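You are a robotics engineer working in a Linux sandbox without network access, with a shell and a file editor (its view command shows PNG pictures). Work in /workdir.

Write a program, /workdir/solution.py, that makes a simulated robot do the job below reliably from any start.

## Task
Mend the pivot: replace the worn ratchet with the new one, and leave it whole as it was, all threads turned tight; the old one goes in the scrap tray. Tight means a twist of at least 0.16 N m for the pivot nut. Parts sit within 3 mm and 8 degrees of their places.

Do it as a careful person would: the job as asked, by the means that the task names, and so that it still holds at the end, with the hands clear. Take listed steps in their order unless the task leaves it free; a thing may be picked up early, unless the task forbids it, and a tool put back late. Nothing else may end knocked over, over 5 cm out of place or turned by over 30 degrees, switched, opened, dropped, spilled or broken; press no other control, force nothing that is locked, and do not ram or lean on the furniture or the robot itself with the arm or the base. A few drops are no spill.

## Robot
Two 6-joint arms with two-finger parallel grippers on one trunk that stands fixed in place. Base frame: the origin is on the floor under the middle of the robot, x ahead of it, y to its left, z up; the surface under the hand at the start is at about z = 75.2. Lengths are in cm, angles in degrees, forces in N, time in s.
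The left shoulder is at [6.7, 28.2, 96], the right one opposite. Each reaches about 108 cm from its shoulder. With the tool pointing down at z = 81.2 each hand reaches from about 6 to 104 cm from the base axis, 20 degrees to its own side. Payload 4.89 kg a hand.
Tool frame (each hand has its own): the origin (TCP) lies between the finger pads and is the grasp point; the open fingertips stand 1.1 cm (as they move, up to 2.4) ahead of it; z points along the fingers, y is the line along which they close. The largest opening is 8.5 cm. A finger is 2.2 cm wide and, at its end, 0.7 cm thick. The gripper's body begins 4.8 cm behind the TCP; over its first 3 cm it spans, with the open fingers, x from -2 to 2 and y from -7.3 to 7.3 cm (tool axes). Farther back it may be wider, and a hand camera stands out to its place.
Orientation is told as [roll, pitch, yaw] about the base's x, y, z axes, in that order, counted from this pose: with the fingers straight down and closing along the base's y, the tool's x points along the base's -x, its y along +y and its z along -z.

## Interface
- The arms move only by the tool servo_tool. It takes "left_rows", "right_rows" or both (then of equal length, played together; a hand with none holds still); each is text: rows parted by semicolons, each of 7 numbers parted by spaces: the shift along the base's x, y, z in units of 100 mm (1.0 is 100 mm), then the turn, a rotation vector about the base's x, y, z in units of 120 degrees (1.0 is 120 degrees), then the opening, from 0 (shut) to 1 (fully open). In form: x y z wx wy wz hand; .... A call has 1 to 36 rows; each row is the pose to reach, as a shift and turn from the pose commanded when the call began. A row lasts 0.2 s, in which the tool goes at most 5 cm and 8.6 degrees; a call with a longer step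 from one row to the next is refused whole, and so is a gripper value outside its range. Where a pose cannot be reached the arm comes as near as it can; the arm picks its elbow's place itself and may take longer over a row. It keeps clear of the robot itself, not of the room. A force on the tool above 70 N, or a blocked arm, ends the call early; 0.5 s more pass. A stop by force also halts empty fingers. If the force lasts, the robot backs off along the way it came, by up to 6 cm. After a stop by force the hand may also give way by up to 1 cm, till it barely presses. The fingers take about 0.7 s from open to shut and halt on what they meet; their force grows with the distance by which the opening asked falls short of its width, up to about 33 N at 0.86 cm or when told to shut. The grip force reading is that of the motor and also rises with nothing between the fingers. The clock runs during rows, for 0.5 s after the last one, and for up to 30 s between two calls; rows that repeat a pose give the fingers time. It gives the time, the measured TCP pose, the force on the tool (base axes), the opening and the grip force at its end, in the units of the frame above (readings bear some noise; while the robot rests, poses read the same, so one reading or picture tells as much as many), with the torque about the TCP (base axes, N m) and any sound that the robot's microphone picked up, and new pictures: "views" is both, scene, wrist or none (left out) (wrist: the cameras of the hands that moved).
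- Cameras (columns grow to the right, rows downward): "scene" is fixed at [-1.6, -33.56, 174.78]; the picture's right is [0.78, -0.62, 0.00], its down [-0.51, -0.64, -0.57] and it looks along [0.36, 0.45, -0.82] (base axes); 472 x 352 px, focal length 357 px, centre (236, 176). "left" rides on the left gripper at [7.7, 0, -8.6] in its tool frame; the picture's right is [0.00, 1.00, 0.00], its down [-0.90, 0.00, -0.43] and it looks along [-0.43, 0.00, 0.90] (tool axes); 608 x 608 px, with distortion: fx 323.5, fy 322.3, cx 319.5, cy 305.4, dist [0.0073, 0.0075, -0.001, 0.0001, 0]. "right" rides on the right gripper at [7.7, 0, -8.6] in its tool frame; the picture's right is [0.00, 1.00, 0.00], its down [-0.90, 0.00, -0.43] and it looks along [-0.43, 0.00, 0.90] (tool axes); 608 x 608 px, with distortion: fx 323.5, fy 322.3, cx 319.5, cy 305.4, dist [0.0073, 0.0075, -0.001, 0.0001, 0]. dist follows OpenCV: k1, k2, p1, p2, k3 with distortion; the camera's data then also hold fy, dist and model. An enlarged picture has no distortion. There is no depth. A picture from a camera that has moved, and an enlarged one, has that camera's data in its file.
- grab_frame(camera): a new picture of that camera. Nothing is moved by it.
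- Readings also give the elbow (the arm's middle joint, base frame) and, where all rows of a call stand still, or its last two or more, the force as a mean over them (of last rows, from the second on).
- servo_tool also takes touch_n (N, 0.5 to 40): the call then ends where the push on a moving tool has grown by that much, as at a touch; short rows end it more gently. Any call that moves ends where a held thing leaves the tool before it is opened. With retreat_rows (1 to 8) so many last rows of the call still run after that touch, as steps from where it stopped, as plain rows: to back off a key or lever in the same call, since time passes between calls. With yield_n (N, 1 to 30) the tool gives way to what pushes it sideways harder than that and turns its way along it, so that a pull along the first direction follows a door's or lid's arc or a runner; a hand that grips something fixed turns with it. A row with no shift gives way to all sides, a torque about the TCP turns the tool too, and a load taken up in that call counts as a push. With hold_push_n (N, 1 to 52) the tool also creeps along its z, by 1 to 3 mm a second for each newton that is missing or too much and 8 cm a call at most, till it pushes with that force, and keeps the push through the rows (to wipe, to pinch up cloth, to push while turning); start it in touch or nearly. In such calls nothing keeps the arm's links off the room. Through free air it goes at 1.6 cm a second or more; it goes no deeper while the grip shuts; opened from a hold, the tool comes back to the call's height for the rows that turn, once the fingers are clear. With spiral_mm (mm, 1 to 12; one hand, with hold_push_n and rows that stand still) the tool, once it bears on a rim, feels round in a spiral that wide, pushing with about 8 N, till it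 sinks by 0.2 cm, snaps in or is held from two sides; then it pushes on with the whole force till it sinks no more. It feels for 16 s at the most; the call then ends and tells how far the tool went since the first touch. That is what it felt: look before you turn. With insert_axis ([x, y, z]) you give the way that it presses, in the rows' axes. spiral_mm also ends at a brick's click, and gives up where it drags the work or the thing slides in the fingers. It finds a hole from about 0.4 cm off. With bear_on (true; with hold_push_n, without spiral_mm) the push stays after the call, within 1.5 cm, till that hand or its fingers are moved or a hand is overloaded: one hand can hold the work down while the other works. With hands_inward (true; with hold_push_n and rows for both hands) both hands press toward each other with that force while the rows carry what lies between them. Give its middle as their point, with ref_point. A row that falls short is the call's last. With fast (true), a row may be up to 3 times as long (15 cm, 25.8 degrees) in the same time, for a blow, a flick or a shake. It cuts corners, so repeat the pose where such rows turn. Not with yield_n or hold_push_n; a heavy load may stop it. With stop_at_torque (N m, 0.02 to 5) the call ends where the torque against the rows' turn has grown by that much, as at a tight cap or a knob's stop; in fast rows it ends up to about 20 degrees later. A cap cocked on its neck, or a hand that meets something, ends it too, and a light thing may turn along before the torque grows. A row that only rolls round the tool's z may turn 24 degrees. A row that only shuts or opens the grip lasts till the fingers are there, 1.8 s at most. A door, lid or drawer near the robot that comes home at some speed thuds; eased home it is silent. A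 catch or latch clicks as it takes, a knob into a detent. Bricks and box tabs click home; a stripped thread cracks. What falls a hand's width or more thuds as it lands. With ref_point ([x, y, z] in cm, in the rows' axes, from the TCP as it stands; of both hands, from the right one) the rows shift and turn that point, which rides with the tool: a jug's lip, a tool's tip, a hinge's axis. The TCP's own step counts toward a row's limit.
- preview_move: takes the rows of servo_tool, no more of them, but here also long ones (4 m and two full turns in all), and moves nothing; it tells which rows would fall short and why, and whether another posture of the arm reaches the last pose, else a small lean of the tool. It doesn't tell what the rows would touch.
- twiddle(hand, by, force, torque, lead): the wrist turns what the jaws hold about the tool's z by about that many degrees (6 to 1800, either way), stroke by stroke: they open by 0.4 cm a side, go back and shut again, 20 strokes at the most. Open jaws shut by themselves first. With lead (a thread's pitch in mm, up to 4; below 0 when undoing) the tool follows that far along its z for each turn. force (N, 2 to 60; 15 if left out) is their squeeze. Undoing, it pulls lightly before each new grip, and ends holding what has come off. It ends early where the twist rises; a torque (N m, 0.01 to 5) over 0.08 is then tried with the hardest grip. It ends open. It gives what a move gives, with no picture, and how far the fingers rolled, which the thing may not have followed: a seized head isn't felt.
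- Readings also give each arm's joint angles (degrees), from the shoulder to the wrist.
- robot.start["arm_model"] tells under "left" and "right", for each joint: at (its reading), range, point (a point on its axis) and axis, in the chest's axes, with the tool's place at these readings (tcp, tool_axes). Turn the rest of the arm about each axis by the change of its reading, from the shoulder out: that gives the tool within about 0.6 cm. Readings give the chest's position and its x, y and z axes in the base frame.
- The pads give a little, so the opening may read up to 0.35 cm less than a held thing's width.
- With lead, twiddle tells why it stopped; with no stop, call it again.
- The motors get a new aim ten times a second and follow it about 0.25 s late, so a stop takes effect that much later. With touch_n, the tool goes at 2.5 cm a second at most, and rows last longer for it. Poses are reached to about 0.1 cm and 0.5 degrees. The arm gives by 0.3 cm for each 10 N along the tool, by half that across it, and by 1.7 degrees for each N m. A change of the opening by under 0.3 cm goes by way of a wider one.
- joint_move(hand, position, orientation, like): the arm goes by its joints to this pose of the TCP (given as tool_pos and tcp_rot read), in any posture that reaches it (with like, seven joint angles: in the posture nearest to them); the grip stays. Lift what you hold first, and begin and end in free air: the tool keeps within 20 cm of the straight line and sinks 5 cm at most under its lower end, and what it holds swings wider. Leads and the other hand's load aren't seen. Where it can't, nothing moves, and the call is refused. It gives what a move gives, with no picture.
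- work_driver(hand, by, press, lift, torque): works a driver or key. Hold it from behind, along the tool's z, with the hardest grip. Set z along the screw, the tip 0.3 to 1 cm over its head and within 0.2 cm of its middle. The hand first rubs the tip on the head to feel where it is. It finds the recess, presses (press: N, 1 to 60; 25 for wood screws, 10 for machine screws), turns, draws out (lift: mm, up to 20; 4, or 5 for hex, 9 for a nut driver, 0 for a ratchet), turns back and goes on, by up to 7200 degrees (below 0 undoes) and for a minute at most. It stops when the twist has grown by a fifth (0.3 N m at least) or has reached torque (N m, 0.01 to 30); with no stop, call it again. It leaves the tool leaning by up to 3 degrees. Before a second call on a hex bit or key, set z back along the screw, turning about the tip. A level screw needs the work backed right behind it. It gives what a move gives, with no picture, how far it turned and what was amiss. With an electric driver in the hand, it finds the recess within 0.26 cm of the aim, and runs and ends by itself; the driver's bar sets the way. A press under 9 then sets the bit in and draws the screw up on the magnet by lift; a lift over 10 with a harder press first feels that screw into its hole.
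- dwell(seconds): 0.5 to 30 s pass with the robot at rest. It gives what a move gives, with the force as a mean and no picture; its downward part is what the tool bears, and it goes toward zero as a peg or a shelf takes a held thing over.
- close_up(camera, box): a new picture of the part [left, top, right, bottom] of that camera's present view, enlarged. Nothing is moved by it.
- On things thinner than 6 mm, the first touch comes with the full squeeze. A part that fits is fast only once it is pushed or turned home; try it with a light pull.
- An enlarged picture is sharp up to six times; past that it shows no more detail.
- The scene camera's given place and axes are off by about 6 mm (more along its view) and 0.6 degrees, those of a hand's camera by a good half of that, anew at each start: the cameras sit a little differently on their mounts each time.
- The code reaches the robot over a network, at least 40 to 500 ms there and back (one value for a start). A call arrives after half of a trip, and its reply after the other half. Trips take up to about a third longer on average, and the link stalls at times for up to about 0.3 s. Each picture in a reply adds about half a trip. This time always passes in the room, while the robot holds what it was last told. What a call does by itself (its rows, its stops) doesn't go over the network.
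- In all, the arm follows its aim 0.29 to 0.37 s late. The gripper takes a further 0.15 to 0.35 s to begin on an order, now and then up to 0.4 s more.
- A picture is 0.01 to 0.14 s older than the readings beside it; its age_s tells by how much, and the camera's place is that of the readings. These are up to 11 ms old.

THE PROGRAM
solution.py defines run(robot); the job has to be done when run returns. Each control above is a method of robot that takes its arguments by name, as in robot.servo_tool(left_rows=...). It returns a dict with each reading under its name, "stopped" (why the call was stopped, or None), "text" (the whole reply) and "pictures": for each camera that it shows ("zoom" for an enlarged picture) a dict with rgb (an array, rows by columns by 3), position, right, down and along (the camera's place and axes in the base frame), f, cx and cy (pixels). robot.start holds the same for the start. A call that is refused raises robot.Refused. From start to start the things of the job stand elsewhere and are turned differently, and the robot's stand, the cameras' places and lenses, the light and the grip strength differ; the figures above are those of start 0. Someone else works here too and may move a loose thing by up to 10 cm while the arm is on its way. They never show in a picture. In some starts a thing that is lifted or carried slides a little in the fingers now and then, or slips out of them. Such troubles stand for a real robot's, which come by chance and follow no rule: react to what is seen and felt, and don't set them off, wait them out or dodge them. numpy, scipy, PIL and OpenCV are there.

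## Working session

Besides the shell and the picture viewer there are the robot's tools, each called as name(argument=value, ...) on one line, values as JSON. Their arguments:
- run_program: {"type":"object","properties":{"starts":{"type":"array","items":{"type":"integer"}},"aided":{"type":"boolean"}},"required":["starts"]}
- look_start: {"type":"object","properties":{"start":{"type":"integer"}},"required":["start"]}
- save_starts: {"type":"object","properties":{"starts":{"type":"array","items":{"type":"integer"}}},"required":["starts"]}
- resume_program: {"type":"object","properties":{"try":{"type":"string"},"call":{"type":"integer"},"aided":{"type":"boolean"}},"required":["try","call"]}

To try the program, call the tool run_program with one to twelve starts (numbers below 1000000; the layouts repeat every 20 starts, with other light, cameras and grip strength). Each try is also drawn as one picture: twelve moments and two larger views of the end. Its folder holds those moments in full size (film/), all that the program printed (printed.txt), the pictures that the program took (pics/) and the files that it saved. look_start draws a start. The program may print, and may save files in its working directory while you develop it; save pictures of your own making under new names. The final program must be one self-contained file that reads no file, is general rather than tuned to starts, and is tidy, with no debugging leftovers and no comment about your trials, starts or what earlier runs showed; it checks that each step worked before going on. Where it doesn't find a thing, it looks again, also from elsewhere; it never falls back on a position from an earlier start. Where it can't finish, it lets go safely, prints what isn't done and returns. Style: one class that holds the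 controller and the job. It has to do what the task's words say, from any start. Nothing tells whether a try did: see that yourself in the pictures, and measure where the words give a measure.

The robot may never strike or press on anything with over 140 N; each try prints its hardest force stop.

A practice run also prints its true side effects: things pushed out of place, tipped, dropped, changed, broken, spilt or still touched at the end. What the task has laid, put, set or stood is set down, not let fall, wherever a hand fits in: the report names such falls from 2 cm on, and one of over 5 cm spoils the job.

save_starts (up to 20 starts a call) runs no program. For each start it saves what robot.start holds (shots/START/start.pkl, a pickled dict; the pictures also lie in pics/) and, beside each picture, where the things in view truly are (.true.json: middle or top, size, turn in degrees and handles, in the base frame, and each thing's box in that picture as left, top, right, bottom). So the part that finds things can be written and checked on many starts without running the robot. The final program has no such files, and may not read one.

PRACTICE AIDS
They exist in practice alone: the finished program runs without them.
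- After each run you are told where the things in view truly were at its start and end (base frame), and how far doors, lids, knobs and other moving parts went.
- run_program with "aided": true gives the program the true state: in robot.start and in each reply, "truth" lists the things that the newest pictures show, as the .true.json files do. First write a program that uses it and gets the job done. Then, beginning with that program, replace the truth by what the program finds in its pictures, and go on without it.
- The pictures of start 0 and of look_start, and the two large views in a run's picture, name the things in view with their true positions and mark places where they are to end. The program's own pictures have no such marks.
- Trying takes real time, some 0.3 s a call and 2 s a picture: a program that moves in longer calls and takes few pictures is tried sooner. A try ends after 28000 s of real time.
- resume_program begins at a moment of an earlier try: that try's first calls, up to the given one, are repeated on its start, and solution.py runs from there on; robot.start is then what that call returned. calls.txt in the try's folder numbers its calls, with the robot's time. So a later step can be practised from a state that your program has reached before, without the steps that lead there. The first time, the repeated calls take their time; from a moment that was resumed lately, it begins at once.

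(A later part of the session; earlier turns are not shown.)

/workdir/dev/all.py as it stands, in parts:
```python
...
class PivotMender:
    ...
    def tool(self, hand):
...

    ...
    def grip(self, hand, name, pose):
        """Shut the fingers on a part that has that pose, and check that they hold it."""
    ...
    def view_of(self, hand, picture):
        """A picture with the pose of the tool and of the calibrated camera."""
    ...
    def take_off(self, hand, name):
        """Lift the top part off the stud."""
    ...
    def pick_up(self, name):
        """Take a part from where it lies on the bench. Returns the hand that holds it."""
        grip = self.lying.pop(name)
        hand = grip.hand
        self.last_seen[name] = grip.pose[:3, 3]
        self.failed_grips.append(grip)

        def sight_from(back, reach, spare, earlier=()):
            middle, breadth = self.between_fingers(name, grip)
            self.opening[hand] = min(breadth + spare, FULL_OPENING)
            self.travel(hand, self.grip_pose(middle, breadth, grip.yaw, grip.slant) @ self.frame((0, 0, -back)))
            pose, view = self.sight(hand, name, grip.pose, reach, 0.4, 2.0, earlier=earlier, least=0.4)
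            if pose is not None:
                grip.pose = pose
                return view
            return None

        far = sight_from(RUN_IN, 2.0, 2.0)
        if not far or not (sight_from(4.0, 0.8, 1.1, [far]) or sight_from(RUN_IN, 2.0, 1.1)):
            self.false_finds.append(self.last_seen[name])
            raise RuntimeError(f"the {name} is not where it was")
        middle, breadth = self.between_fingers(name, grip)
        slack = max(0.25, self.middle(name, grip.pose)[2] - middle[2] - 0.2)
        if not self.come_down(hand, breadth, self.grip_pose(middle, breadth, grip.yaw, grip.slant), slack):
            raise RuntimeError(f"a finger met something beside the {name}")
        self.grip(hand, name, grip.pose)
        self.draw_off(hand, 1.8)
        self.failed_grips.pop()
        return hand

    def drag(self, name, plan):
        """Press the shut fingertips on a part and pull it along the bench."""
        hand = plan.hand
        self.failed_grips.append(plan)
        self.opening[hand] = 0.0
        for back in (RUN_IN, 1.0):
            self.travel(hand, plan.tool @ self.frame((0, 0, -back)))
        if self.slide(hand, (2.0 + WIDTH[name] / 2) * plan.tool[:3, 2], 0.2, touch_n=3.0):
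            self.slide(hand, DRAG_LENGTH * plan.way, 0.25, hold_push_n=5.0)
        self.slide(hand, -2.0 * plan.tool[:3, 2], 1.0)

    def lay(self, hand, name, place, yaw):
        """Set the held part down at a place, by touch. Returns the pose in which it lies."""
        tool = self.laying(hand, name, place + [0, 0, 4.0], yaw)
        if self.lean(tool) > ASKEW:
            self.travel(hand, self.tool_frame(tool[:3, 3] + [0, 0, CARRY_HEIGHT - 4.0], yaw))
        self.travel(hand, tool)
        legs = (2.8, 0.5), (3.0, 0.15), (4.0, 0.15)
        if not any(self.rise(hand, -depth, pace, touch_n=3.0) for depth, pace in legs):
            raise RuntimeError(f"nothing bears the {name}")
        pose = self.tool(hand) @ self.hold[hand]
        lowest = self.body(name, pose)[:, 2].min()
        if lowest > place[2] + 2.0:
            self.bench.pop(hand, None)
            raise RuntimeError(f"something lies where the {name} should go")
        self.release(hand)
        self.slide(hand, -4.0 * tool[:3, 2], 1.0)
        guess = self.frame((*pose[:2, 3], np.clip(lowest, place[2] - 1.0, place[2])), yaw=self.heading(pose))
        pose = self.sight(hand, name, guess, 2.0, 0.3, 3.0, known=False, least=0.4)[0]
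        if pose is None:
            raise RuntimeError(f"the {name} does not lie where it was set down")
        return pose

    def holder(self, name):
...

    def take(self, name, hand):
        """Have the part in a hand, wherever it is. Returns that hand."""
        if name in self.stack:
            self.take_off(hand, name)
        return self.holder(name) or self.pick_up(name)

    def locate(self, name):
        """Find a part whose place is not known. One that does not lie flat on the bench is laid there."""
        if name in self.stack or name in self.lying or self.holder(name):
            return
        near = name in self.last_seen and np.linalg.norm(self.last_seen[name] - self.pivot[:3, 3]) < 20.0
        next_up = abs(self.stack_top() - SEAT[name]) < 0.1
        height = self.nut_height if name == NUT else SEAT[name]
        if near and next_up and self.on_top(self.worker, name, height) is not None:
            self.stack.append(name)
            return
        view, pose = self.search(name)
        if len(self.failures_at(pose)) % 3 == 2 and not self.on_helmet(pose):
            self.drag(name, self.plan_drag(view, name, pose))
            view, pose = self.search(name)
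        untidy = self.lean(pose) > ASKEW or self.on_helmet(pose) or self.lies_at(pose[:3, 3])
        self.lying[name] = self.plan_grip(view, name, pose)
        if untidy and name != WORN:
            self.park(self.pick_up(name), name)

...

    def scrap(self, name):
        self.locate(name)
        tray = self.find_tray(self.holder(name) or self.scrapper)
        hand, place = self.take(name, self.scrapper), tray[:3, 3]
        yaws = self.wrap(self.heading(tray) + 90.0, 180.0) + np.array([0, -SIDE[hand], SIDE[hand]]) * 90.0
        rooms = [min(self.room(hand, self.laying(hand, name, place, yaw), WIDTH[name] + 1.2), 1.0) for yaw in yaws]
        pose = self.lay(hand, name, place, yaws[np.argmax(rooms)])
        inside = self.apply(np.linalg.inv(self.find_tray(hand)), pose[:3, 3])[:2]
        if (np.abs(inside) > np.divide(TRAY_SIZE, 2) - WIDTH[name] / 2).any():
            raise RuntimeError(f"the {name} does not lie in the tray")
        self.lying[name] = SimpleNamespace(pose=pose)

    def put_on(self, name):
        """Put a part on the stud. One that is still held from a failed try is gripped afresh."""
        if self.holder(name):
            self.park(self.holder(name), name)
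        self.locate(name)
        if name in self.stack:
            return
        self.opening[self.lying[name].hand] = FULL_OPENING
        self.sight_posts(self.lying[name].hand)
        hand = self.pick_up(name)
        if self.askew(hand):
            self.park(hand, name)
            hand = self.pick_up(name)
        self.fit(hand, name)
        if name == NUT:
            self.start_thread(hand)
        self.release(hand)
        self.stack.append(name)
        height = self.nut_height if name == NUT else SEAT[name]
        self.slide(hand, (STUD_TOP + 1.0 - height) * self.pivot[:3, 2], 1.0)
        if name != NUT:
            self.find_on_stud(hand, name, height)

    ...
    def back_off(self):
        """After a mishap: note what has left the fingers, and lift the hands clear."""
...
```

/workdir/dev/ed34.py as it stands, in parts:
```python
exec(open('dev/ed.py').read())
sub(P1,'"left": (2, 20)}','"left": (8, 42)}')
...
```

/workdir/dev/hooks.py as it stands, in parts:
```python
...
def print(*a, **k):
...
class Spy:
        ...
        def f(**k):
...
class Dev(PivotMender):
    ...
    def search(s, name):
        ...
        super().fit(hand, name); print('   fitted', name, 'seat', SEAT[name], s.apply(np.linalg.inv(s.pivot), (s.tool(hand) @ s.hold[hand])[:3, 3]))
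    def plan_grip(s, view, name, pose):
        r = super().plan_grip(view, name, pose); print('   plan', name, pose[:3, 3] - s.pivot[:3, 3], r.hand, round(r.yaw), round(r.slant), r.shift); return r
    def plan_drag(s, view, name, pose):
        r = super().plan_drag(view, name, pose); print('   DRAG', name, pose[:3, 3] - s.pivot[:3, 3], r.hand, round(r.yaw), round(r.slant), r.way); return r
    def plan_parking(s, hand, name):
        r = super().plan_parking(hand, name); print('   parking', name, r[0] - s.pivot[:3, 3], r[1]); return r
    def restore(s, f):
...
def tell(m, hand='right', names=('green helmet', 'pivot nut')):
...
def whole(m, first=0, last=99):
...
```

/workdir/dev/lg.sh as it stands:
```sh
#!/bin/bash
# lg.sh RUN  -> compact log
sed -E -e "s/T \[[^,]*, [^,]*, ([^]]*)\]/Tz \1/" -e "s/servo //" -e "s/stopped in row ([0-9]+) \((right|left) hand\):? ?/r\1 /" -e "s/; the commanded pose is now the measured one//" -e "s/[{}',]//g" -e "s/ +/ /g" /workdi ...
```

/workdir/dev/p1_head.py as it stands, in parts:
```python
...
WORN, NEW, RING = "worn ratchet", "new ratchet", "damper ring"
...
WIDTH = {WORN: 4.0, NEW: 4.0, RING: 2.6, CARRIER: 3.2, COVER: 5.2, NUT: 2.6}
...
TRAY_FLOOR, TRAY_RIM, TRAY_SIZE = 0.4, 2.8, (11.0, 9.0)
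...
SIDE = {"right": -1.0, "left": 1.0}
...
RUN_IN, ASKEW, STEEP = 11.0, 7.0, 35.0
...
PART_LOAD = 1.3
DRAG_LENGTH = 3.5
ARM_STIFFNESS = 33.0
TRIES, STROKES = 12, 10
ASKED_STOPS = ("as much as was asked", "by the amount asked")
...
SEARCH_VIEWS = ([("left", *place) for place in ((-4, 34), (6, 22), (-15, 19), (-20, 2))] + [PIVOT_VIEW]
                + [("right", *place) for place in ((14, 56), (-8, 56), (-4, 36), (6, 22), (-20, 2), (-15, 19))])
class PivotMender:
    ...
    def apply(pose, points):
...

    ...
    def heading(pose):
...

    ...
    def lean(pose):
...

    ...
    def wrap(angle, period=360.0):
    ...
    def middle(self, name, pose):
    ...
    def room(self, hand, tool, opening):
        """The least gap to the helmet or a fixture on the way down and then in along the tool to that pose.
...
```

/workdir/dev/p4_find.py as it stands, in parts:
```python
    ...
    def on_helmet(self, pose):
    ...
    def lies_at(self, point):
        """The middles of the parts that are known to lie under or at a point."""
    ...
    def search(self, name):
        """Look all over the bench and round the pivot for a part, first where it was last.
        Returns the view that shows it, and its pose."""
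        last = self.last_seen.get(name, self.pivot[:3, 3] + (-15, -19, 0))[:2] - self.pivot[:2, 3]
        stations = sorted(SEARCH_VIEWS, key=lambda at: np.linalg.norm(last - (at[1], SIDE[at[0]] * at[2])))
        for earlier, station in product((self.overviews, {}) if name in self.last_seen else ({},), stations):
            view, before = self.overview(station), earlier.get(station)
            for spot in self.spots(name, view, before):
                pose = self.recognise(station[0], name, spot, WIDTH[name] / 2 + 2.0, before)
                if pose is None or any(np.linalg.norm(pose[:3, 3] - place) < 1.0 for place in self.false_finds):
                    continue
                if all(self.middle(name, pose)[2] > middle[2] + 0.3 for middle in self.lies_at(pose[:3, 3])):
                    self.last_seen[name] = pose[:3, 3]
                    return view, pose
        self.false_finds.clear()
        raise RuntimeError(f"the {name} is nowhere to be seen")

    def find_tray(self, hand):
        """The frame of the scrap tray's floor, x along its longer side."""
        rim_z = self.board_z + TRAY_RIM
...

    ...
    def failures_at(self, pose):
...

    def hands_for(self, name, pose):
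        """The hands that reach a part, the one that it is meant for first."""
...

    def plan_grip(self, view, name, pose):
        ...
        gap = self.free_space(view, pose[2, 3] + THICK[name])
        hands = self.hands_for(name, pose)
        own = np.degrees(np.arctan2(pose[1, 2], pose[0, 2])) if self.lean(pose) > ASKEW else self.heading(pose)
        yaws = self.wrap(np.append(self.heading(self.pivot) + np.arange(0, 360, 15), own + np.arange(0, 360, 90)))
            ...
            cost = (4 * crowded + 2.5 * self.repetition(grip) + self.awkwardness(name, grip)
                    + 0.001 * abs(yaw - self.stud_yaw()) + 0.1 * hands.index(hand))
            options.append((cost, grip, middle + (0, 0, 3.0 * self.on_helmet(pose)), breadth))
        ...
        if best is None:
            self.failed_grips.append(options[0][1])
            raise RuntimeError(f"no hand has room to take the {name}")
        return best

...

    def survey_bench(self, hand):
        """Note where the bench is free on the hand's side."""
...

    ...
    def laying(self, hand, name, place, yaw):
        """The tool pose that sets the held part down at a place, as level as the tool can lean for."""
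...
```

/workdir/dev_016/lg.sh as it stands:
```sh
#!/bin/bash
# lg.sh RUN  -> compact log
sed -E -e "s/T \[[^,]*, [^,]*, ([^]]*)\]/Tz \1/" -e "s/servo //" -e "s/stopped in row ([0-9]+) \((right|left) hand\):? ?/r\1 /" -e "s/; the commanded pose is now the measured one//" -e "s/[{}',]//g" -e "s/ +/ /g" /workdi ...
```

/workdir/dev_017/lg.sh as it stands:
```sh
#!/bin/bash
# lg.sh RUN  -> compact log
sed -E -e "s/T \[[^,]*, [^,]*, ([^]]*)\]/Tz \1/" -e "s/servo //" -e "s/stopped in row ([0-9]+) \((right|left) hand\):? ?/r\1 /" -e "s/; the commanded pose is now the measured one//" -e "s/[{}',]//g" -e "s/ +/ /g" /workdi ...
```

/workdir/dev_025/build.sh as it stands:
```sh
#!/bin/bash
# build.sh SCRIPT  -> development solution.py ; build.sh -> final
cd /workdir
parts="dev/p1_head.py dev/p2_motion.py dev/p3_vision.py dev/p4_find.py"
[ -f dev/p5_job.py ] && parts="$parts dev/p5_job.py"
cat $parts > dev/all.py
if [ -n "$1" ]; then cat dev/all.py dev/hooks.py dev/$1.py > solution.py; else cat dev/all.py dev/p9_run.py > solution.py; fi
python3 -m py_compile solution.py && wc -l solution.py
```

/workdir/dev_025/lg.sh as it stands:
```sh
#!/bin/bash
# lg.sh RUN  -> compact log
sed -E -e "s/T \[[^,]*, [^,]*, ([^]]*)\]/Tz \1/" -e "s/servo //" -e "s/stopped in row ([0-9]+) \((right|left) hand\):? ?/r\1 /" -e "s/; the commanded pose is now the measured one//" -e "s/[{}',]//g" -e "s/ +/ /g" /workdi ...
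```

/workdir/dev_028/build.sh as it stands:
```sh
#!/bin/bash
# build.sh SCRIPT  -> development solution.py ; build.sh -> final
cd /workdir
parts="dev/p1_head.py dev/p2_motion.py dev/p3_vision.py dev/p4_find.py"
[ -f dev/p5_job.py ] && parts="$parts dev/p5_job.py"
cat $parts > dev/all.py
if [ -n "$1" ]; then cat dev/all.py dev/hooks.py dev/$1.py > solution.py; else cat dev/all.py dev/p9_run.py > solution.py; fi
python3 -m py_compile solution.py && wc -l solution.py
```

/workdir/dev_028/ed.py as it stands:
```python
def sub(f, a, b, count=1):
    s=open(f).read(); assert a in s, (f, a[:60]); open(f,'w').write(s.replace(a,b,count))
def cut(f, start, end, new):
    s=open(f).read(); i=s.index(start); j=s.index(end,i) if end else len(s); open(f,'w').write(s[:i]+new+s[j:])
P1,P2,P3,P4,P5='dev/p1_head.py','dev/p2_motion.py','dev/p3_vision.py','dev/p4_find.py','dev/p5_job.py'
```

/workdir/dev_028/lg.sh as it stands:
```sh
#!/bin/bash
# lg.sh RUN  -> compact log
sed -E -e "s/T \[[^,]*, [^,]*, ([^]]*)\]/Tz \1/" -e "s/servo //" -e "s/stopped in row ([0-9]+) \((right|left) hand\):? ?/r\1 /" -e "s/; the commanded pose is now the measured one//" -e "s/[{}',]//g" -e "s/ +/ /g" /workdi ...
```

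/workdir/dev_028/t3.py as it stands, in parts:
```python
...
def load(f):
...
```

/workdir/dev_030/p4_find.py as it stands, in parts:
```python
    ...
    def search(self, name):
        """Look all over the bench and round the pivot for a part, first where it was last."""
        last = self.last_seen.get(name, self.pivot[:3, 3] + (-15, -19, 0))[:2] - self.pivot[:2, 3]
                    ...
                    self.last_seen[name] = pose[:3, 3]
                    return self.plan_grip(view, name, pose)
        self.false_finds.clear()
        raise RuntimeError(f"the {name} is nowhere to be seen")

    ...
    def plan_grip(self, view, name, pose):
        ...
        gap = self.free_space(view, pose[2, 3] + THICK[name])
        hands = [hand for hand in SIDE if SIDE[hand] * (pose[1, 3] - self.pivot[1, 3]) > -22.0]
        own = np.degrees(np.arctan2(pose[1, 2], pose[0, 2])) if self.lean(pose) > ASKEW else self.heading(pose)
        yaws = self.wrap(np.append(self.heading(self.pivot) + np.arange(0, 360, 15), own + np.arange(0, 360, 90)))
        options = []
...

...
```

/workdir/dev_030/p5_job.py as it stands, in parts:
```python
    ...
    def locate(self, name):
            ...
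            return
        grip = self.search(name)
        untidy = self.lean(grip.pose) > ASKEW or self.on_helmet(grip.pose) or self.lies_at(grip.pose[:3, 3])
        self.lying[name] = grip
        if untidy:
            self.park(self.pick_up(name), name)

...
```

```bash
cd /workdir; dev/lg.sh 030_start2 200 | awk '/^#254 /,0' | grep -E 'plan|RECOG|Trying|STOP|Runtime' | cut -c1-150 | head -50; grep '^==' runs/030_start2/log.txt | tail -1;  dev/lg.sh 030_start2 170 | awk '/^#254 /,0' | grep -A8 -m1 plan
```

```text
Trying again: let go of the damper ring on purpose.
 RECOGNISED damper ring [ 53.6 -33.3 75.9] lean 32 (truth [53.5 -33.4 75.9] 32)
 plan damper ring [ 5.689 -22.618 -27.451] right 90 30 0.0
Trying again: the damper ring is not where it was.
 RECOGNISED damper ring [ 53.6 -33.2 75.9] lean 34 (truth [53.5 -33.4 75.9] 32)
 RECOGNISED damper ring [ 53.6 -33.3 76. ] lean 33 (truth [53.5 -33.4 75.9] 32)
 RECOGNISED damper ring [ 53.6 -33.3 75.7] lean 32 (truth [53.5 -33.4 75.9] 32)
 RECOGNISED damper ring [ 53.6 -33.3 76.1] lean 33 (truth [53.5 -33.4 75.9] 32)
 RECOGNISED damper ring [ 53.6 -33.3 76. ] lean 33 (truth [53.5 -33.4 75.9] 32)
Trying again: the damper ring is nowhere to be seen.
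 RECOGNISED damper ring [ 53.5 -33.3 76.2] lean 33 (truth [53.5 -33.4 75.9] 32)
 plan damper ring [ 5.592 -22.657 -27.137] right -89 -30 0.0
#461 t=820 r [53.52 -35.89 81.13] [0.5 29.9 -88.6] F [-0.7 -0.9 0.8] Tz 0.01 o 3.72 g 0.0 touch_n: 8.0 STOP r2 touch 
Trying again: a finger met something beside the damper ring.
 RECOGNISED damper ring [ 53.6 -33.3 76. ] lean 32 (truth [53.5 -33.4 75.9] 32)
 plan damper ring [ 5.639 -22.611 -27.394] right 1 0 0.0
#478 t=851 r [53.43 -33.43 78.84] [-0.1 0.0 0.6] F [0.6 0.7 1.6] Tz -0.02 o 3.71 g 0.0 touch_n: 4.0 STOP r4 touch 
Trying again: a finger met something beside the damper ring.
 RECOGNISED damper ring [ 53.5 -33.3 76.1] lean 33 (truth [53.5 -33.4 75.9] 32)
 plan damper ring [ 5.605 -22.622 -27.211] right 90 0 0.0
#516 t=899 r [53.56 -32.98 78.09] [-0.1 0.0 90.4] F [0.4 0.8 0.0] Tz -0.01 o 3.71 g 0.2 touch_n: 4.0 STOP r5 touch 
Trying again: a finger met something beside the damper ring.
 RECOGNISED damper ring [ 53.6 -33.3 76. ] lean 33 (truth [53.5 -33.4 75.9] 32)
 plan damper ring [ 5.657 -22.628 -27.359] right -44 -22 0.7
#551 t=951 r [54.82 -34.72 79.81] [0.0 21.6 -43.8] F [-0.3 -0.4 -0.3] Tz -0.02 o 3.81 g 0.0 touch_n: 8.0 STOP r4 touch 
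Trying again: a finger met something beside the damper ring.
 RECOGNISED damper ring [ 53.6 -33.2 75.9] lean 35 (truth [53.5 -33.3 76.0] 34)
 plan damper ring [ 5.681 -22.543 -27.403] right 61 30 -0.7
Trying again: the damper ring is not where it was.
 RECOGNISED damper ring [ 53.7 -33.2 75.8] lean 34 (truth [53.5 -33.3 76.0] 34)
 RECOGNISED damper ring [ 53.6 -33.2 75.8] lean 34 (truth [53.5 -33.3 76.0] 34)
 RECOGNISED damper ring [ 53.6 -33.3 76. ] lean 34 (truth [53.5 -33.3 76.0] 34)
 RECOGNISED damper ring [ 53.6 -33.2 76. ] lean 34 (truth [53.5 -33.3 76.0] 34)
 RECOGNISED damper ring [ 53.6 -33.2 76.1] lean 35 (truth [53.5 -33.3 76.0] 34)
 RECOGNISED damper ring [ 53.5 -33.2 76.1] lean 34 (truth [53.5 -33.3 76.0] 34)
Trying again: the damper ring is nowhere to be seen.
 RECOGNISED damper ring [ 53.5 -33.2 76.2] lean 35 (truth [53.5 -33.3 76.0] 34)
 plan damper ring [ 5.578 -22.562 -27.175] right 31 0 -0.7
#757 t=1225 r [52.82 -33.77 81.13] [-0.1 0.0 31.2] F [-0.5 -1.5 -0.6] Tz -0.05 o 3.7 g 0.0 touch_n: 8.0 STOP r2 touch 
Trying again: a finger met something beside the damper ring.
 RECOGNISED damper ring [ 53.6 -33.2 76.1] lean 35 (truth [53.5 -33.3 76.0] 34)
 plan damper ring [ 5.621 -22.565 -27.287] right -90 -36 0.7
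#793 t=1283 r [53.47 -36.73 80.4] [0.0 36.2 -89.5] F [-0.3 -0.3 0.2] Tz -0.04 o 3.69 g 0.3 touch_n: 8.0 STOP r2 touch 
Trying again: a finger met something beside the damper ring.
 RECOGNISED damper ring [ 53.6 -33.2 75.9] lean 35 (truth [53.5 -33.3 76.0] 35)
 plan damper ring [ 5.662 -22.522 -27.418] right 90 36 0.7
 raise RuntimeError(f"the name is not where it was")
RuntimeError: the damper ring is not where it was
===== step 8: put on the damper ring
 plan damper ring [ 5.689 -22.618 -27.451] right 90 30 0.0
#285 t=576 r [53.45 -39.3 111.93] [0.1 -29.8 90.1] F [0.2 -0.5 0.9] Tz -0.01 o 4.63 g 0.1 
#286 t=587 r [53.58 -39.25 87.15] [0.0 -29.8 90.0] F [-0.2 -0.5 -0.1] Tz 0.05 o 4.63 g 0.0 touch_n: 8.0 
 see v[287] damper ring: match 0.06 support 0.08 [ 54.695 -32.686 75.641] hd -104.4 tilt [ -0.2 -30.5] (truth [53.5 -33.4 75.9] -129.0 32)
Trying again: the damper ring is not where it was.
#288 t=588 r [53.56 -40.2 88.77] [0.0 -29.8 90.0] F [0.1 0.7 -0.8] Tz 0.0 o 4.63 g 0.0 
#289 t=590 r [53.45 -40.22 111.88] [-0.1 -29.7 90.0] F [-0.3 0.1 0.3] Tz 0.02 o 4.63 g 0.0 
#290 t=592 r [53.89 -32.47 111.94] [0.0 0.0 90.0] F [-0.4 0.3 0.2] Tz 0.0 o 8.53 g 0.1 
 changes v60 v291 [[-17.0 -18.0] [6.0 -23.0] [-13.0 -6.0]]
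```

```bash
cd /workdir; cat > dev/ed35.py <<'E'
exec(open('dev/ed.py').read())
sub(P1,'DRAG_LENGTH = 3.5\n','')
sub(P1,'TRIES, STROKES = 12, 10','TRIES, STROKES = 16, 10')
sub(P4,'''        """Look all over the bench and round the pivot for a part, first where it was last.
        Returns the view that shows it, and its pose."""''','''        """Look all over the bench and round the pivot for a part, first where it was last."""''')
sub(P4,"return view, pose\n        self.false_finds","return self.plan_grip(view, name, pose)\n        self.false_finds")
sub(P4,"if pose is None or any(np.linalg.norm(pose[:3, 3] - place) < 1.0 for place in self.false_finds):",
       "if pose is None or sum(np.linalg.norm(pose[:3, 3] - place) < 1.0 for place in self.false_finds) > 1:")
cut(P4,'    def plan_drag(','    def find_tray(' if False else '    def survey_bench(','')
cut(P4,'    def hands_for(','    def plan_grip(','')
sub(P4,'''        hands = self.hands_for(name, pose)
        own =''','''        hands = [hand for hand in SIDE if SIDE[hand] * (pose[1, 3] - self.pivot[1, 3]) > -22.0]
        meant = self.scrapper if name == WORN else self.worker
        own =''')
sub(P4,'0.1 * hands.index(hand))','0.3 * (hand != meant))')
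sub(P4,'''            self.failed_grips.append(options[0][1])
''','')
cut(P5,'    def drag(self, name, plan):','    def lay(','')
sub(P5,'''        view, pose = self.search(name)
        if len(self.failures_at(pose)) % 3 == 2 and not self.on_helmet(pose):
            self.drag(name, self.plan_drag(view, name, pose))
            view, pose = self.search(name)
        untidy = self.lean(pose) > ASKEW or self.on_helmet(pose) or self.lies_at(pose[:3, 3])
        self.lying[name] = self.plan_grip(view, name, pose)
''','''        grip = self.search(name)
        untidy = self.lean(grip.pose) > ASKEW or self.on_helmet(grip.pose) or self.lies_at(grip.pose[:3, 3])
        self.lying[name] = grip
''')
sub(P5,'''        self.last_seen[name] = grip.pose[:3, 3]
        self.failed_grips.append(grip)
''','''        self.last_seen[name] = grip.pose[:3, 3]
        leeway = 0.15 * min(len(self.failures_at(grip.pose)), 2)
        self.failed_grips.append(grip)
''')
sub(P5,"slack = max(0.25, self.middle(name, grip.pose)[2] - middle[2] - 0.2)","slack = max(0.25, self.middle(name, grip.pose)[2] - middle[2] - 0.1) + leeway")
cut(P5,'    def take(self, name, hand):','    def locate(','')
cut(P5,'    def scrap(self, name):','    def put_on(','''    def in_tray(self, name, pose, tray):
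        x, y, z = self.apply(np.linalg.inv(tray), self.middle(name, pose))
        return (np.abs([x, y]) < np.divide(TRAY_SIZE, 2) - 1.0).all() and z < TRAY_RIM - TRAY_FLOOR

    def scrap(self, name):
        """Set a part down in the scrap tray. One that has slipped into it stays where no finger gets round it."""
        self.locate(name)
        tray = self.find_tray(self.holder(name) or self.scrapper)
        if name in self.stack:
            self.take_off(self.scrapper, name)
        elif name in self.lying:
            pose = self.lying[name].pose
            if self.in_tray(name, pose, tray) and len(self.failures_at(pose)) > 2:
                return
            tray = self.find_tray(self.pick_up(name))
        hand, place = self.holder(name), tray[:3, 3]
        yaws = self.wrap(self.heading(tray) + 90.0, 180.0) + np.array([0, -SIDE[hand], SIDE[hand]]) * 90.0
        rooms = [min(self.room(hand, self.laying(hand, name, place, yaw), WIDTH[name] + 1.2), 1.0) for yaw in yaws]
        pose = self.lay(hand, name, place, yaws[np.argmax(rooms)])
        if not self.in_tray(name, pose, self.find_tray(hand)):
            raise RuntimeError(f"the {name} does not lie in the tray")
        self.lying[name] = SimpleNamespace(pose=pose)

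''')
s=open('dev/hooks.py').read(); i=s.index('    def plan_drag('); j=s.index('    def plan_parking(')
open('dev/hooks.py','w').write(s[:i]+s[j:])
E
python3 dev/ed35.py; for s in 2:254 8:430 11:267 7:172; do d=runs/030_start${s%:*}; grep "^${s#*:} " $d/calls.txt; grep '^==' $d/log.txt | grep state | cut -c1-12 | tr '\n' ' '; echo; done
cat > dev/s9.py <<'E'
BUDGET = 330
ALL = ('pivot nut', 'pivot cover', 'visor carrier', 'damper ring', 'new ratchet', 'worn ratchet')
CASES = {}
def script(m):
    import glob
    clock = m.robot.start['clock']
    run, call, name, first, last = min(CASES.values(), key=lambda c: abs(c[5] - clock))[:5]
    states = sorted(int(f[-7:-4]) for f in glob.glob(f'/workdir/runs/{run}/state*.pkl'))
    m.restore(f'{run}/state{max(n for n in states if n < call):03d}.pkl')
    views = []
    for n in range(states[1] + 1, states[2] + 1):
        try: d = pickle.load(open(f'/workdir/runs/{run}/v{n:03d}.pkl', 'rb'))
        except OSError: continue
        pic = dict(d['pic']); pic['rgb'] = cv2.imdecode(d['png'], 1); v = m.view_of(d['hand'], pic); v.n = n; views.append(v)
    m.overviews = dict(zip(SEARCH_VIEWS, views[-len(SEARCH_VIEWS):]))
    if name in m.stack: m.stack.remove(name)
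    m.lying.pop(name, None)
    m.held = {h: None for h in SIDE}
    m.opening = {h: m.reading[h + '_opening'] for h in SIDE}
    m.last_seen[name] = m.tool('left' if name == WORN else 'right')[:3, 3]
    print('case', run, call, len(views))
    m.back_off()
    try: whole(m, first, last)
    finally: tell(m, names=ALL)
E
python3 - <<'E'
cases={}
for s,c,name,a,b in ((2,254,'RING',8,8),(8,430,'WORN',6,6),(11,267,'WORN',6,6),(7,172,'WORN',6,6)):
    t=[float(l.split()[1]) for l in open(f'/workdir/runs/030_start{s}/calls.txt') if l.split()[0]==str(c)][0]
    open('/workdir/dev/s9.py','a').write(f"CASES[{s}] = ('030_start{s}', {c}, {name}, {a}, {b}, {t})\n")
E
tail -4 dev/s9.py; dev/build.sh s9
```

```text
254 540.8 s servo_tool
== state022  == state040  == state064  == state070  == state110  == state126  == state161  == state178  == state197  == state219  
430 1743.3 s servo_tool
== state022  == state040  == state064  == state070  == state116  == state132  == state404  == state419  
267 585.5 s servo_tool
== state022  == state041  == state069  == state075  == state143  == state161  == state176  == state214  == state293  == state315  == state336  == state667  == state688  == state761  
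172 380.6 s servo_tool
== state022  == state040  == state064  == state070  == state114  == state129  == state145  == state161  
CASES[2] = ('030_start2', 254, RING, 8, 8, 540.8)
CASES[8] = ('030_start8', 430, WORN, 6, 6, 1743.3)
CASES[11] = ('030_start11', 267, WORN, 6, 6, 585.5)
CASES[7] = ('030_start7', 172, WORN, 6, 6, 380.6)
1747 solution.py
```

resume_program(try="030_start11", call=267, aided=true)

```text
start 11: the program ran to its end; ended at 667 s after 38 calls; force stops 0; side effects: pivot worn was dropped, not set down; picture: runs/031_start11/film.png
truly, at the start (base frame, cm): new ratchet middle [31.0, -19.0, 76.9], turned -90.0 degrees; visor carrier middle [47.9, 0.6, 104.7], turned -90.0 degrees; pivot cover middle [47.9, -0.6, 105.4], turned -90.0 degrees; pawl middle [47.9, -3.6, 103.6], turned -90.0 degrees; pivot nut middle [47.9, -0.5, 106.3], turned -90.0 degrees; worn ratchet middle [47.9, -0.6, 103.4], turned -90.0 degrees; scrap tray top [32.1, 14.8, 76.2], turned -90.0 degrees; green helmet middle [48.2, -0.8, 91.9], turned -90.0 degrees
truly, at the end (base frame, cm): new ratchet middle [31.0, -19.0, 76.9], turned -90.0 degrees; damper ring middle [52.2, -22.3, 76.1], turned 106.0 degrees; visor carrier middle [50.3, -52.4, 75.3], turned -89.0 degrees; pivot cover middle [49.1, -19.0, 76.6], turned 67.0 degrees; pawl middle [47.9, -3.9, 103.5], turned -92.0 degrees; pivot nut middle [64.7, -13.2, 75.7], turned -63.0 degrees; worn ratchet middle [32.4, 14.8, 76.5], turned -77.0 degrees; scrap tray top [32.4, 14.7, 76.2], turned -89.0 degrees; green cloth middle [35.8, 33.4, 76.9]; green helmet middle [48.2, -0.8, 91.9], turned -92.0 degrees; divider middle [46.5, -44.7, 78.8], turned 0.0 degrees
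real 98.72450494766235 clock 666.8 calls 38
```

resume_program(try="030_start2", call=254, aided=true)

```text
start 2: the program ran to its end; ended at 701 s after 86 calls; force stops 0; side effects: none; picture: runs/032_start2/film.png
truly, at the start (base frame, cm): new ratchet middle [31.0, -29.0, 76.9], turned -90.0 degrees; visor carrier middle [47.9, -9.4, 104.7], turned -90.0 degrees; pivot cover middle [47.9, -10.6, 105.4], turned -90.0 degrees; pawl middle [47.9, -13.6, 103.6], turned -90.0 degrees; pivot nut middle [47.9, -10.5, 106.3], turned -90.0 degrees; worn ratchet middle [47.9, -10.6, 103.4], turned -90.0 degrees; scrap tray top [32.1, 4.8, 76.2], turned -90.0 degrees; green helmet middle [48.2, -10.8, 91.9], turned -90.0 degrees
truly, at the end (base frame, cm): new ratchet middle [49.7, 4.5, 76.1], turned -59.0 degrees; damper ring middle [48.0, -11.0, 103.3], turned -62.0 degrees; visor carrier middle [43.0, -10.6, 102.6], turned -98.0 degrees; pivot cover middle [52.3, -61.9, 75.3], turned -88.0 degrees; pawl middle [48.2, -14.0, 103.4], turned -87.0 degrees; pivot nut middle [61.3, -58.2, 75.5], turned -158.0 degrees; worn ratchet middle [31.7, 4.8, 76.5], turned -172.0 degrees; scrap tray top [32.1, 4.8, 76.2], turned -90.0 degrees; green helmet middle [48.2, -10.7, 91.8], turned -87.0 degrees; green cloth middle [35.8, 23.4, 76.9]
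real 180.36928415298462 clock 700.4 calls 86
```

```bash
cd /workdir; dev/lg.sh 030_start2 170 | awk '/^#134 /,/^#254 /' | grep -v -E '^#' | cut -c1-190 | head -90
```

```text
 parking visor carrier [ -5.405 -53.513 -27.248] 90.0
DROP visor carrier from [-0. -4. 9.]
Trying again: let go of the visor carrier on purpose.
 see v[138] visor carrier: match 0.29 support 0.36 [ 48.023 -10.781 104.695] hd 110.0 tilt [0.7 2.3] (truth [48.2 -8.8 106.1] -84.0 35)
 changes v52 v140 [[0.0 4.0] [3.0 11.0] [0.0 16.0] [-19.0 26.0] [15.0 25.0] [32.0 30.0] [-6.0 24.0] [-9.0 4.0]]
 guesses v141 ref 52 visor carrier at [0. 0. 1.8] 5 cpu 12.0 (truth array([0.2 1.8 3. ]) 35)
 see v[141 143] visor carrier: match 0.52 support 0.48 [ 48.208 -9.992 106.535] hd 97.1 tilt [18.3 24.2] (truth [48.2 -8.8 106.1] -84.0 35)
 see v[141 143] visor carrier: match 0.27 support 0.34 [ 48.708 -9.149 106.889] hd 118.3 tilt [-23.1 -47.2] (truth [48.2 -8.8 106.1] -84.0 35)
 see v[141 143] visor carrier: match 0.42 support 0.50 [ 48.217 -10.052 106.585] hd -105.5 tilt [17. 26.6] (truth [48.2 -8.8 106.1] -84.0 35)
 see v[141 143] visor carrier: match 0.48 support 0.44 [ 48.212 -9.99 106.535] hd 99.1 tilt [18. 24.1] (truth [48.2 -8.8 106.1] -84.0 35)
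 see v[141 143] visor carrier: match 0.48 support 0.73 [ 48.226 -10.063 106.574] hd 96.2 tilt [16.5 28.2] (truth [48.2 -8.8 106.1] -84.0 35)
 RECOGNISED visor carrier [ 48.3 -9.9 106.9] lean 35 (truth [48.2 -8.8 106.1] 35)
 plan visor carrier [0.275 0.493 3.469] right 60 -30 0.7
 see v[146] visor carrier: match 0.94 support 0.81 [ 48.285 -10.067 106.439] hd 96.2 tilt [16.1 28.4] (truth [48.2 -8.8 106.1] -84.0 35)
 see v[146 148] visor carrier: match 0.95 support 0.72 [ 48.264 -10.059 106.414] hd 95.9 tilt [16.2 28. ] (truth [48.2 -8.8 106.1] -84.0 35)
 parking visor carrier [ -5.905 -52.013 -27.248] 90.0
 see v[161] visor carrier: match 0.90 support 0.81 [ 42.096 -62.683 75.044] hd 112.2 tilt [-0.5 0.2] (truth [41.6 -61.5 75.3] -68.0 0)
== state161 real 721s stack [worn ratchet damper ring] held right: None left: None pivot [ 47.951 -10.556 103.105] hd 90.3 tilt [1.6 1.2]
===== step 5: take off the damper ring
 see v[166] damper ring: match 0.81 support 0.86 [ 48.049 -10.516 103.795] hd 90.3 tilt [1.4 0.8] (truth [48.0 -10.5 104.0] -89.0 2)
 parking damper ring [ 13.999 -54.08 -27.245] 90.0
DROP damper ring from [ 5. -19. -6.]
Trying again: let go of the damper ring on purpose.
 changes v60 v174 [[-5.0 -16.0] [-4.0 -8.0]]
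 guesses v175 ref 60 damper ring at [ -4.5 -16.4 -26.7] 5 cpu 1.3 (truth array([ -4.7 -16.6 -27. ]) 180)
 see v[175 177] damper ring: match 1.04 support 0.85 [ 43.435 -27.043 75.895] hd 0.0 tilt [-0. 0.6] (truth [43.3 -27.1 76.1] 166.0 180)
 see v[175 177] damper ring: match 1.09 support 0.84 [ 43.438 -27.04 75.893] hd -154.3 tilt [-0.3 0.3] (truth [43.3 -27.1 76.1] 166.0 180)
 see v[175 177] damper ring: match 1.02 support 0.84 [ 43.437 -27.043 75.893] hd 102.1 tilt [-0.2 0.6] (truth [43.3 -27.1 76.1] 166.0 180)
 see v[175 177] damper ring: match 0.88 support 0.63 [ 43.37 -26.741 75.908] hd -45.5 tilt [ 6.5 -27.9] (truth [43.3 -27.1 76.1] 166.0 180)
 see v[175 177] damper ring: match 0.95 support 0.84 [ 43.433 -27.04 75.892] hd -1.5 tilt [0.2 0.3] (truth [43.3 -27.1 76.1] 166.0 180)
 RECOGNISED damper ring [ 43.4 -27. 76.2] lean 1 (truth [43.3 -27.1 76.1] 180)
 plan damper ring [ -4.587 -16.509 -27.207] right 90 22 0.0
== state178 real 777s stack [worn ratchet] held right: None left: None pivot [ 48.023 -10.534 103.102] hd 90.3 tilt [1.9 1.3]
===== step 6: put the worn ratchet in the scrap tray
 see v[183] worn ratchet: match 0.49 support 0.64 [ 48.027 -10.342 102.711] hd 90.3 tilt [1.7 1.5] (truth [48.0 -10.5 103.4] -89.0 2)
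 see v[194] worn ratchet: match 0.86 support 0.78 [32.053 4.794 75.91 ] hd 0.3 tilt [ 0.3 -0.1] (truth [31.9 4.7 76.5] -179.0 0)
== state197 real 842s stack [] held right: None left: None pivot [ 48.038 -10.332 103.096] hd 90.3 tilt [2. 2.2]
===== step 7: put on the new ratchet
 see v[200] stud and guide pin: match 0.81 support 0.79 [ 47.944 -10.519 103.096] hd 91.0 tilt [2. 2.2] 
 see v[200] stud and guide pin: match 0.81 support 0.78 [ 47.957 -10.518 103.104] hd 91.0 tilt [1.7 1.6] 
 see v[203] new ratchet: match 1.00 support 0.97 [ 31.049 -29.026 76.675] hd 37.9 tilt [-0. 0.1] (truth [31.0 -29.0 76.9] -90.0 0)
 see v[203 205] new ratchet: match 0.97 support 0.90 [ 31.021 -29.014 76.752] hd 37.9 tilt [0.6 0. ] (truth [31.0 -29.0 76.9] -90.0 0)
 see v[212] new ratchet: match 0.87 support 0.93 [ 48.211 -10.36 107.908] hd 128.6 tilt [0.6 1.1] in tool [-0.046 0.004 -2.306] hd 37.8 tilt [-0.1 1.1] (truth [48.2 -10.3
 fitted new ratchet seat 0.0 [-0.054 0.07 0.055]
 see v[219] new ratchet: match 0.75 support 0.87 [ 47.897 -10.513 103.147] hd 88.6 tilt [1.6 1.1] (truth [47.9 -10.5 103.4] 1.0 2)
== state219 real 920s stack [new ratchet] held right: None left: None pivot [ 47.897 -10.515 103.106] hd 91.0 tilt [1.3 1.4]
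===== step 8: put on the damper ring
 see v[221] stud and guide pin: match 0.75 support 0.79 [ 47.951 -10.512 103.106] hd 91.1 tilt [1.3 1.4] 
 see v[221] stud and guide pin: match 0.75 support 0.79 [ 47.942 -10.51 103.104] hd 91.1 tilt [1.5 1.4] 
 see v[224] damper ring: match 1.13 support 0.98 [ 43.41 -27.093 75.828] hd 0.0 tilt [-0.1 -0.2] (truth [43.3 -27.1 76.1] 166.0 180)
 see v[224 226] damper ring: match 1.15 support 0.97 [ 43.407 -27.055 75.783] hd 0.0 tilt [-0.1 -0.6] (truth [43.3 -27.1 76.1] 166.0 180)
 parking damper ring [ 13.58 -54.104 -27.247] 90.0
 see v[242] damper ring: match 1.12 support 0.98 [ 61.527 -64.661 75.04 ] hd -0.3 tilt [-0. -0.1] (truth [61.5 -64.6 75.3] 164.0 180)
 see v[247] damper ring: match 1.10 support 0.97 [ 61.518 -64.594 74.984] hd -0.3 tilt [ 0.1 -0.3] (truth [61.5 -64.6 75.3] 164.0 180)
 see v[247 249] damper ring: match 1.09 support 0.97 [ 61.518 -64.58 74.949] hd -0.3 tilt [ 0.1 -0.8] (truth [61.5 -64.6 75.3] 164.0 180)
```

```bash
cd /workdir; dev/lg.sh 032_start2 190 | grep -v -E '^#[0-9]+ t=[0-9]+ [rl] [^S]*$' | cut -c1-190 | head -70
```

```text
case 030_start2 254 11
===== step 8: put on the damper ring
 changes v60 v3 [[-17.0 -18.0] [7.0 -20.0] [-18.0 -5.0] [-13.0 -5.0] [21.0 -21.0]]
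 guesses v4 ref 60 damper ring at [-17.3 -18.1 -26.7] 0 cpu 0.5 (truth array([ 7. -20.8 -27. ]) 180)
 guesses v5 ref 60 damper ring at [ 7.3 -20.5 -26.7] 5 cpu 0.6 (truth array([ 7. -20.8 -27. ]) 180)
 see v[5 7] damper ring: match 1.06 support 0.84 [ 55.042 -31.259 75.766] hd -0.0 tilt [-0.3 -0.1] (truth [54.9 -31.3 76.1] -146.0 180)
 see v[5 7] damper ring: match 1.07 support 0.84 [ 55.046 -31.263 75.764] hd 155.0 tilt [-0.6 0.3] (truth [54.9 -31.3 76.1] -146.0 180)
 see v[5 7] damper ring: match 0.98 support 0.84 [ 55.041 -31.253 75.766] hd -90.0 tilt [-0.2 -0.6] (truth [54.9 -31.3 76.1] -146.0 180)
 see v[5 7] damper ring: match 1.11 support 0.84 [ 55.046 -31.259 75.764] hd -148.5 tilt [-0.6 -0.1] (truth [54.9 -31.3 76.1] -146.0 180)
 see v[5 7] damper ring: match 0.83 support 0.84 [ 55.041 -31.257 75.767] hd -31.7 tilt [-0.1 -0.3] (truth [54.9 -31.3 76.1] -146.0 180)
 RECOGNISED damper ring [ 55. -31.3 76.1] lean 1 (truth [54.9 -31.3 76.1] 180)
 plan damper ring [ 7.149 -20.744 -27.342] right 91 0 0.0
 see v[10] stud and guide pin: match 0.51 support 0.67 [ 48.058 -11.077 103.104] hd 93.7 tilt [1.3 1.4] 
 see v[10] stud and guide pin: match 0.51 support 0.71 [ 48.025 -11. 103.104] hd 93.4 tilt [ 1.9 -0.6] 
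 see v[13] damper ring: match 1.08 support 0.98 [ 55.01 -31.326 75.815] hd -148.5 tilt [ 0. -0.3] (truth [54.9 -31.3 76.1] -146.0 180)
 see v[13 15] damper ring: match 1.09 support 0.95 [ 55.001 -31.346 75.868] hd -148.5 tilt [0.1 0.2] (truth [54.9 -31.3 76.1] -146.0 180)
#17 t=560 r [55.0 -31.32 78.88] [0.0 -0.1 90.8] F [1.1 -0.2 0.9] Tz 0.0 o 3.69 g 0.2 touch_n: 4.0 STOP r8 touch 
Trying again: a finger met something beside the damper ring.
 changes v60 v20 [[7.0 -20.0] [-17.0 -18.0] [-26.0 5.0] [-0.0 -43.0] [-7.0 -43.0] [5.0 -43.0] [-19.0 -3.0] [15.0 6.0]]
 guesses v21 ref 60 damper ring at [ 7.2 -20.2 -26.7] 5 cpu 1.0 (truth array([ 6.9 -20.3 -27. ]) 180)
 see v[21 23] damper ring: match 1.08 support 0.92 [ 55.057 -31.254 75.845] hd -0.0 tilt [-0.3 0.2] (truth [54.9 -31.3 76.1] -146.0 180)
 see v[21 23] damper ring: match 1.09 support 0.92 [ 55.058 -31.254 75.845] hd -154.3 tilt [-0.4 0.2] (truth [54.9 -31.3 76.1] -146.0 180)
 see v[21 23] damper ring: match 1.01 support 0.92 [ 55.056 -31.251 75.844] hd -90.0 tilt [-0.2 -0.1] (truth [54.9 -31.3 76.1] -146.0 180)
 see v[21 23] damper ring: match 1.09 support 0.92 [ 55.057 -31.256 75.845] hd 102.9 tilt [-0.3 0.3] (truth [54.9 -31.3 76.1] -146.0 180)
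 see v[21 23] damper ring: match 0.83 support 0.92 [ 55.054 -31.252 75.846] hd -31.6 tilt [ 0. -0.] (truth [54.9 -31.3 76.1] -146.0 180)
 RECOGNISED damper ring [ 55.1 -31.3 76.1] lean 0 (truth [54.9 -31.3 76.1] 180)
 plan damper ring [ 7.032 -20.262 -27.26 ] right 93 36 0.0
 see v[26] stud and guide pin: match 0.79 support 0.73 [ 48.025 -10.992 103.104] hd 93.4 tilt [ 1.9 -0.8] 
 see v[26] stud and guide pin: match 0.79 support 0.73 [ 48.025 -10.991 103.104] hd 93.4 tilt [ 1.9 -0.8] 
 see v[29] damper ring: match 0.38 support 0.45 [ 55.019 -31.201 75.768] hd -90.0 tilt [-0.1 0.3] (truth [54.9 -31.3 76.1] -146.0 180)
Trying again: the damper ring is not where it was.
 changes v60 v33 [[7.0 -20.0] [-17.0 -18.0] [-26.0 5.0] [-1.0 -43.0] [-7.0 -43.0] [5.0 -43.0] [-20.0 -2.0] [15.0 6.0]]
 guesses v34 ref 60 damper ring at [ 7.2 -20.1 -26.7] 5 cpu 1.0 (truth array([ 6.9 -20.3 -27. ]) 180)
 see v[34 36] damper ring: match 1.08 support 0.95 [ 55.037 -31.26 75.833] hd -153.5 tilt [-0.1 -0. ] (truth [54.9 -31.3 76.1] -146.0 180)
 see v[34 36] damper ring: match 1.07 support 0.96 [ 55.035 -31.26 75.833] hd 0.0 tilt [ 0.1 -0. ] (truth [54.9 -31.3 76.1] -146.0 180)
 see v[34 36] damper ring: match 1.01 support 0.95 [ 55.035 -31.259 75.833] hd -90.0 tilt [ 0.1 -0.2] (truth [54.9 -31.3 76.1] -146.0 180)
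 see v[34 36] damper ring: match 1.00 support 0.96 [ 55.036 -31.262 75.835] hd 102.1 tilt [0. 0.1] (truth [54.9 -31.3 76.1] -146.0 180)
 see v[34 36] damper ring: match 0.82 support 0.96 [ 55.033 -31.259 75.834] hd -30.0 tilt [ 0.3 -0.1] (truth [54.9 -31.3 76.1] -146.0 180)
 RECOGNISED damper ring [ 55. -31.3 76.1] lean 0 (truth [54.9 -31.3 76.1] 180)
 plan damper ring [ 7.011 -20.271 -27.27 ] right 3 -12 0.0
 see v[39] stud and guide pin: match 0.78 support 0.73 [ 48.031 -10.993 103.104] hd 93.3 tilt [ 1.9 -0.8] 
 see v[39] stud and guide pin: match 0.78 support 0.73 [ 48.03 -10.993 103.104] hd 93.3 tilt [ 2. -0.8] 
 see v[42] damper ring: match 1.12 support 0.99 [ 55.021 -31.348 75.822] hd 102.1 tilt [-0.1 0.2] (truth [54.9 -31.3 76.1] -146.0 180)
 see v[42 44] damper ring: match 1.16 support 0.98 [ 55.028 -31.351 75.787] hd 102.1 tilt [-0.6 0.2] (truth [54.9 -31.3 76.1] -146.0 180)
 parking damper ring [ 14.034 -54.084 -27.247] 90.0
#60 t=654 r [61.96 -64.74 77.61] [0.0 12.6 90.0] F [-0.1 -0.5 1.0] Tz -0.01 o 2.49 g 40.5 touch_n: 3.0 STOP r16 touch 
 see v[63] damper ring: match 1.12 support 0.97 [ 62. -64.939 75.022] hd -171.3 tilt [ 0.1 -0.2] (truth [62.0 -65.0 75.3] -60.0 179)
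 see v[68] damper ring: match 1.10 support 0.97 [ 62.027 -64.929 74.984] hd -171.3 tilt [ 0.1 -0.3] (truth [62.0 -65.0 75.3] -60.0 179)
 see v[68 70] damper ring: match 1.10 support 0.97 [ 62.023 -64.93 74.985] hd -171.3 tilt [ 0. -0.4] (truth [62.0 -65.0 75.3] -60.0 179)
 see v[77] damper ring: match 0.75 support 0.83 [ 48.14 -11.119 108.025] hd -167.8 tilt [ 3.2 -0.9] in tool [-0.102 0.017 -2.36 ] hd 98.7 tilt [ 0.1 -1.1] (truth [48.1 -11.1 108.3] -59.0 176
#79 t=688 r [48.18 -10.96 107.69] [2.0 -1.1 93.5] F [-1.5 0.3 -0.7] Tz 0.0 o 2.5 g 41.0 touch_n: 3.0 STOP r19 touch 
 fitted damper ring seat 0.7 [0.038 0.009 0.357]
 see v[84] damper ring: match 0.72 support 0.87 [ 48.041 -10.968 103.117] hd 93.3 tilt [ 1.7 -1.6] (truth [48.0 -11.0 103.3] -62.0 178)
== state084 real 177s stack [new ratchet damper ring] held right: None left: None pivot [ 48.039 -10.973 103.104] hd 93.3 tilt [ 2. -0.7]
 TRUTH [(pivot nut [61.3 -58.2 75.5] -158.0 0) (pivot cover [52.3 -61.9 75.3] -88.0 0) (visor carrier [43.0 -10.6 102.6] -98.0 170) (damper ring [48.0 -11.0 103.3] -62.0 178) (new ratchet [4
```

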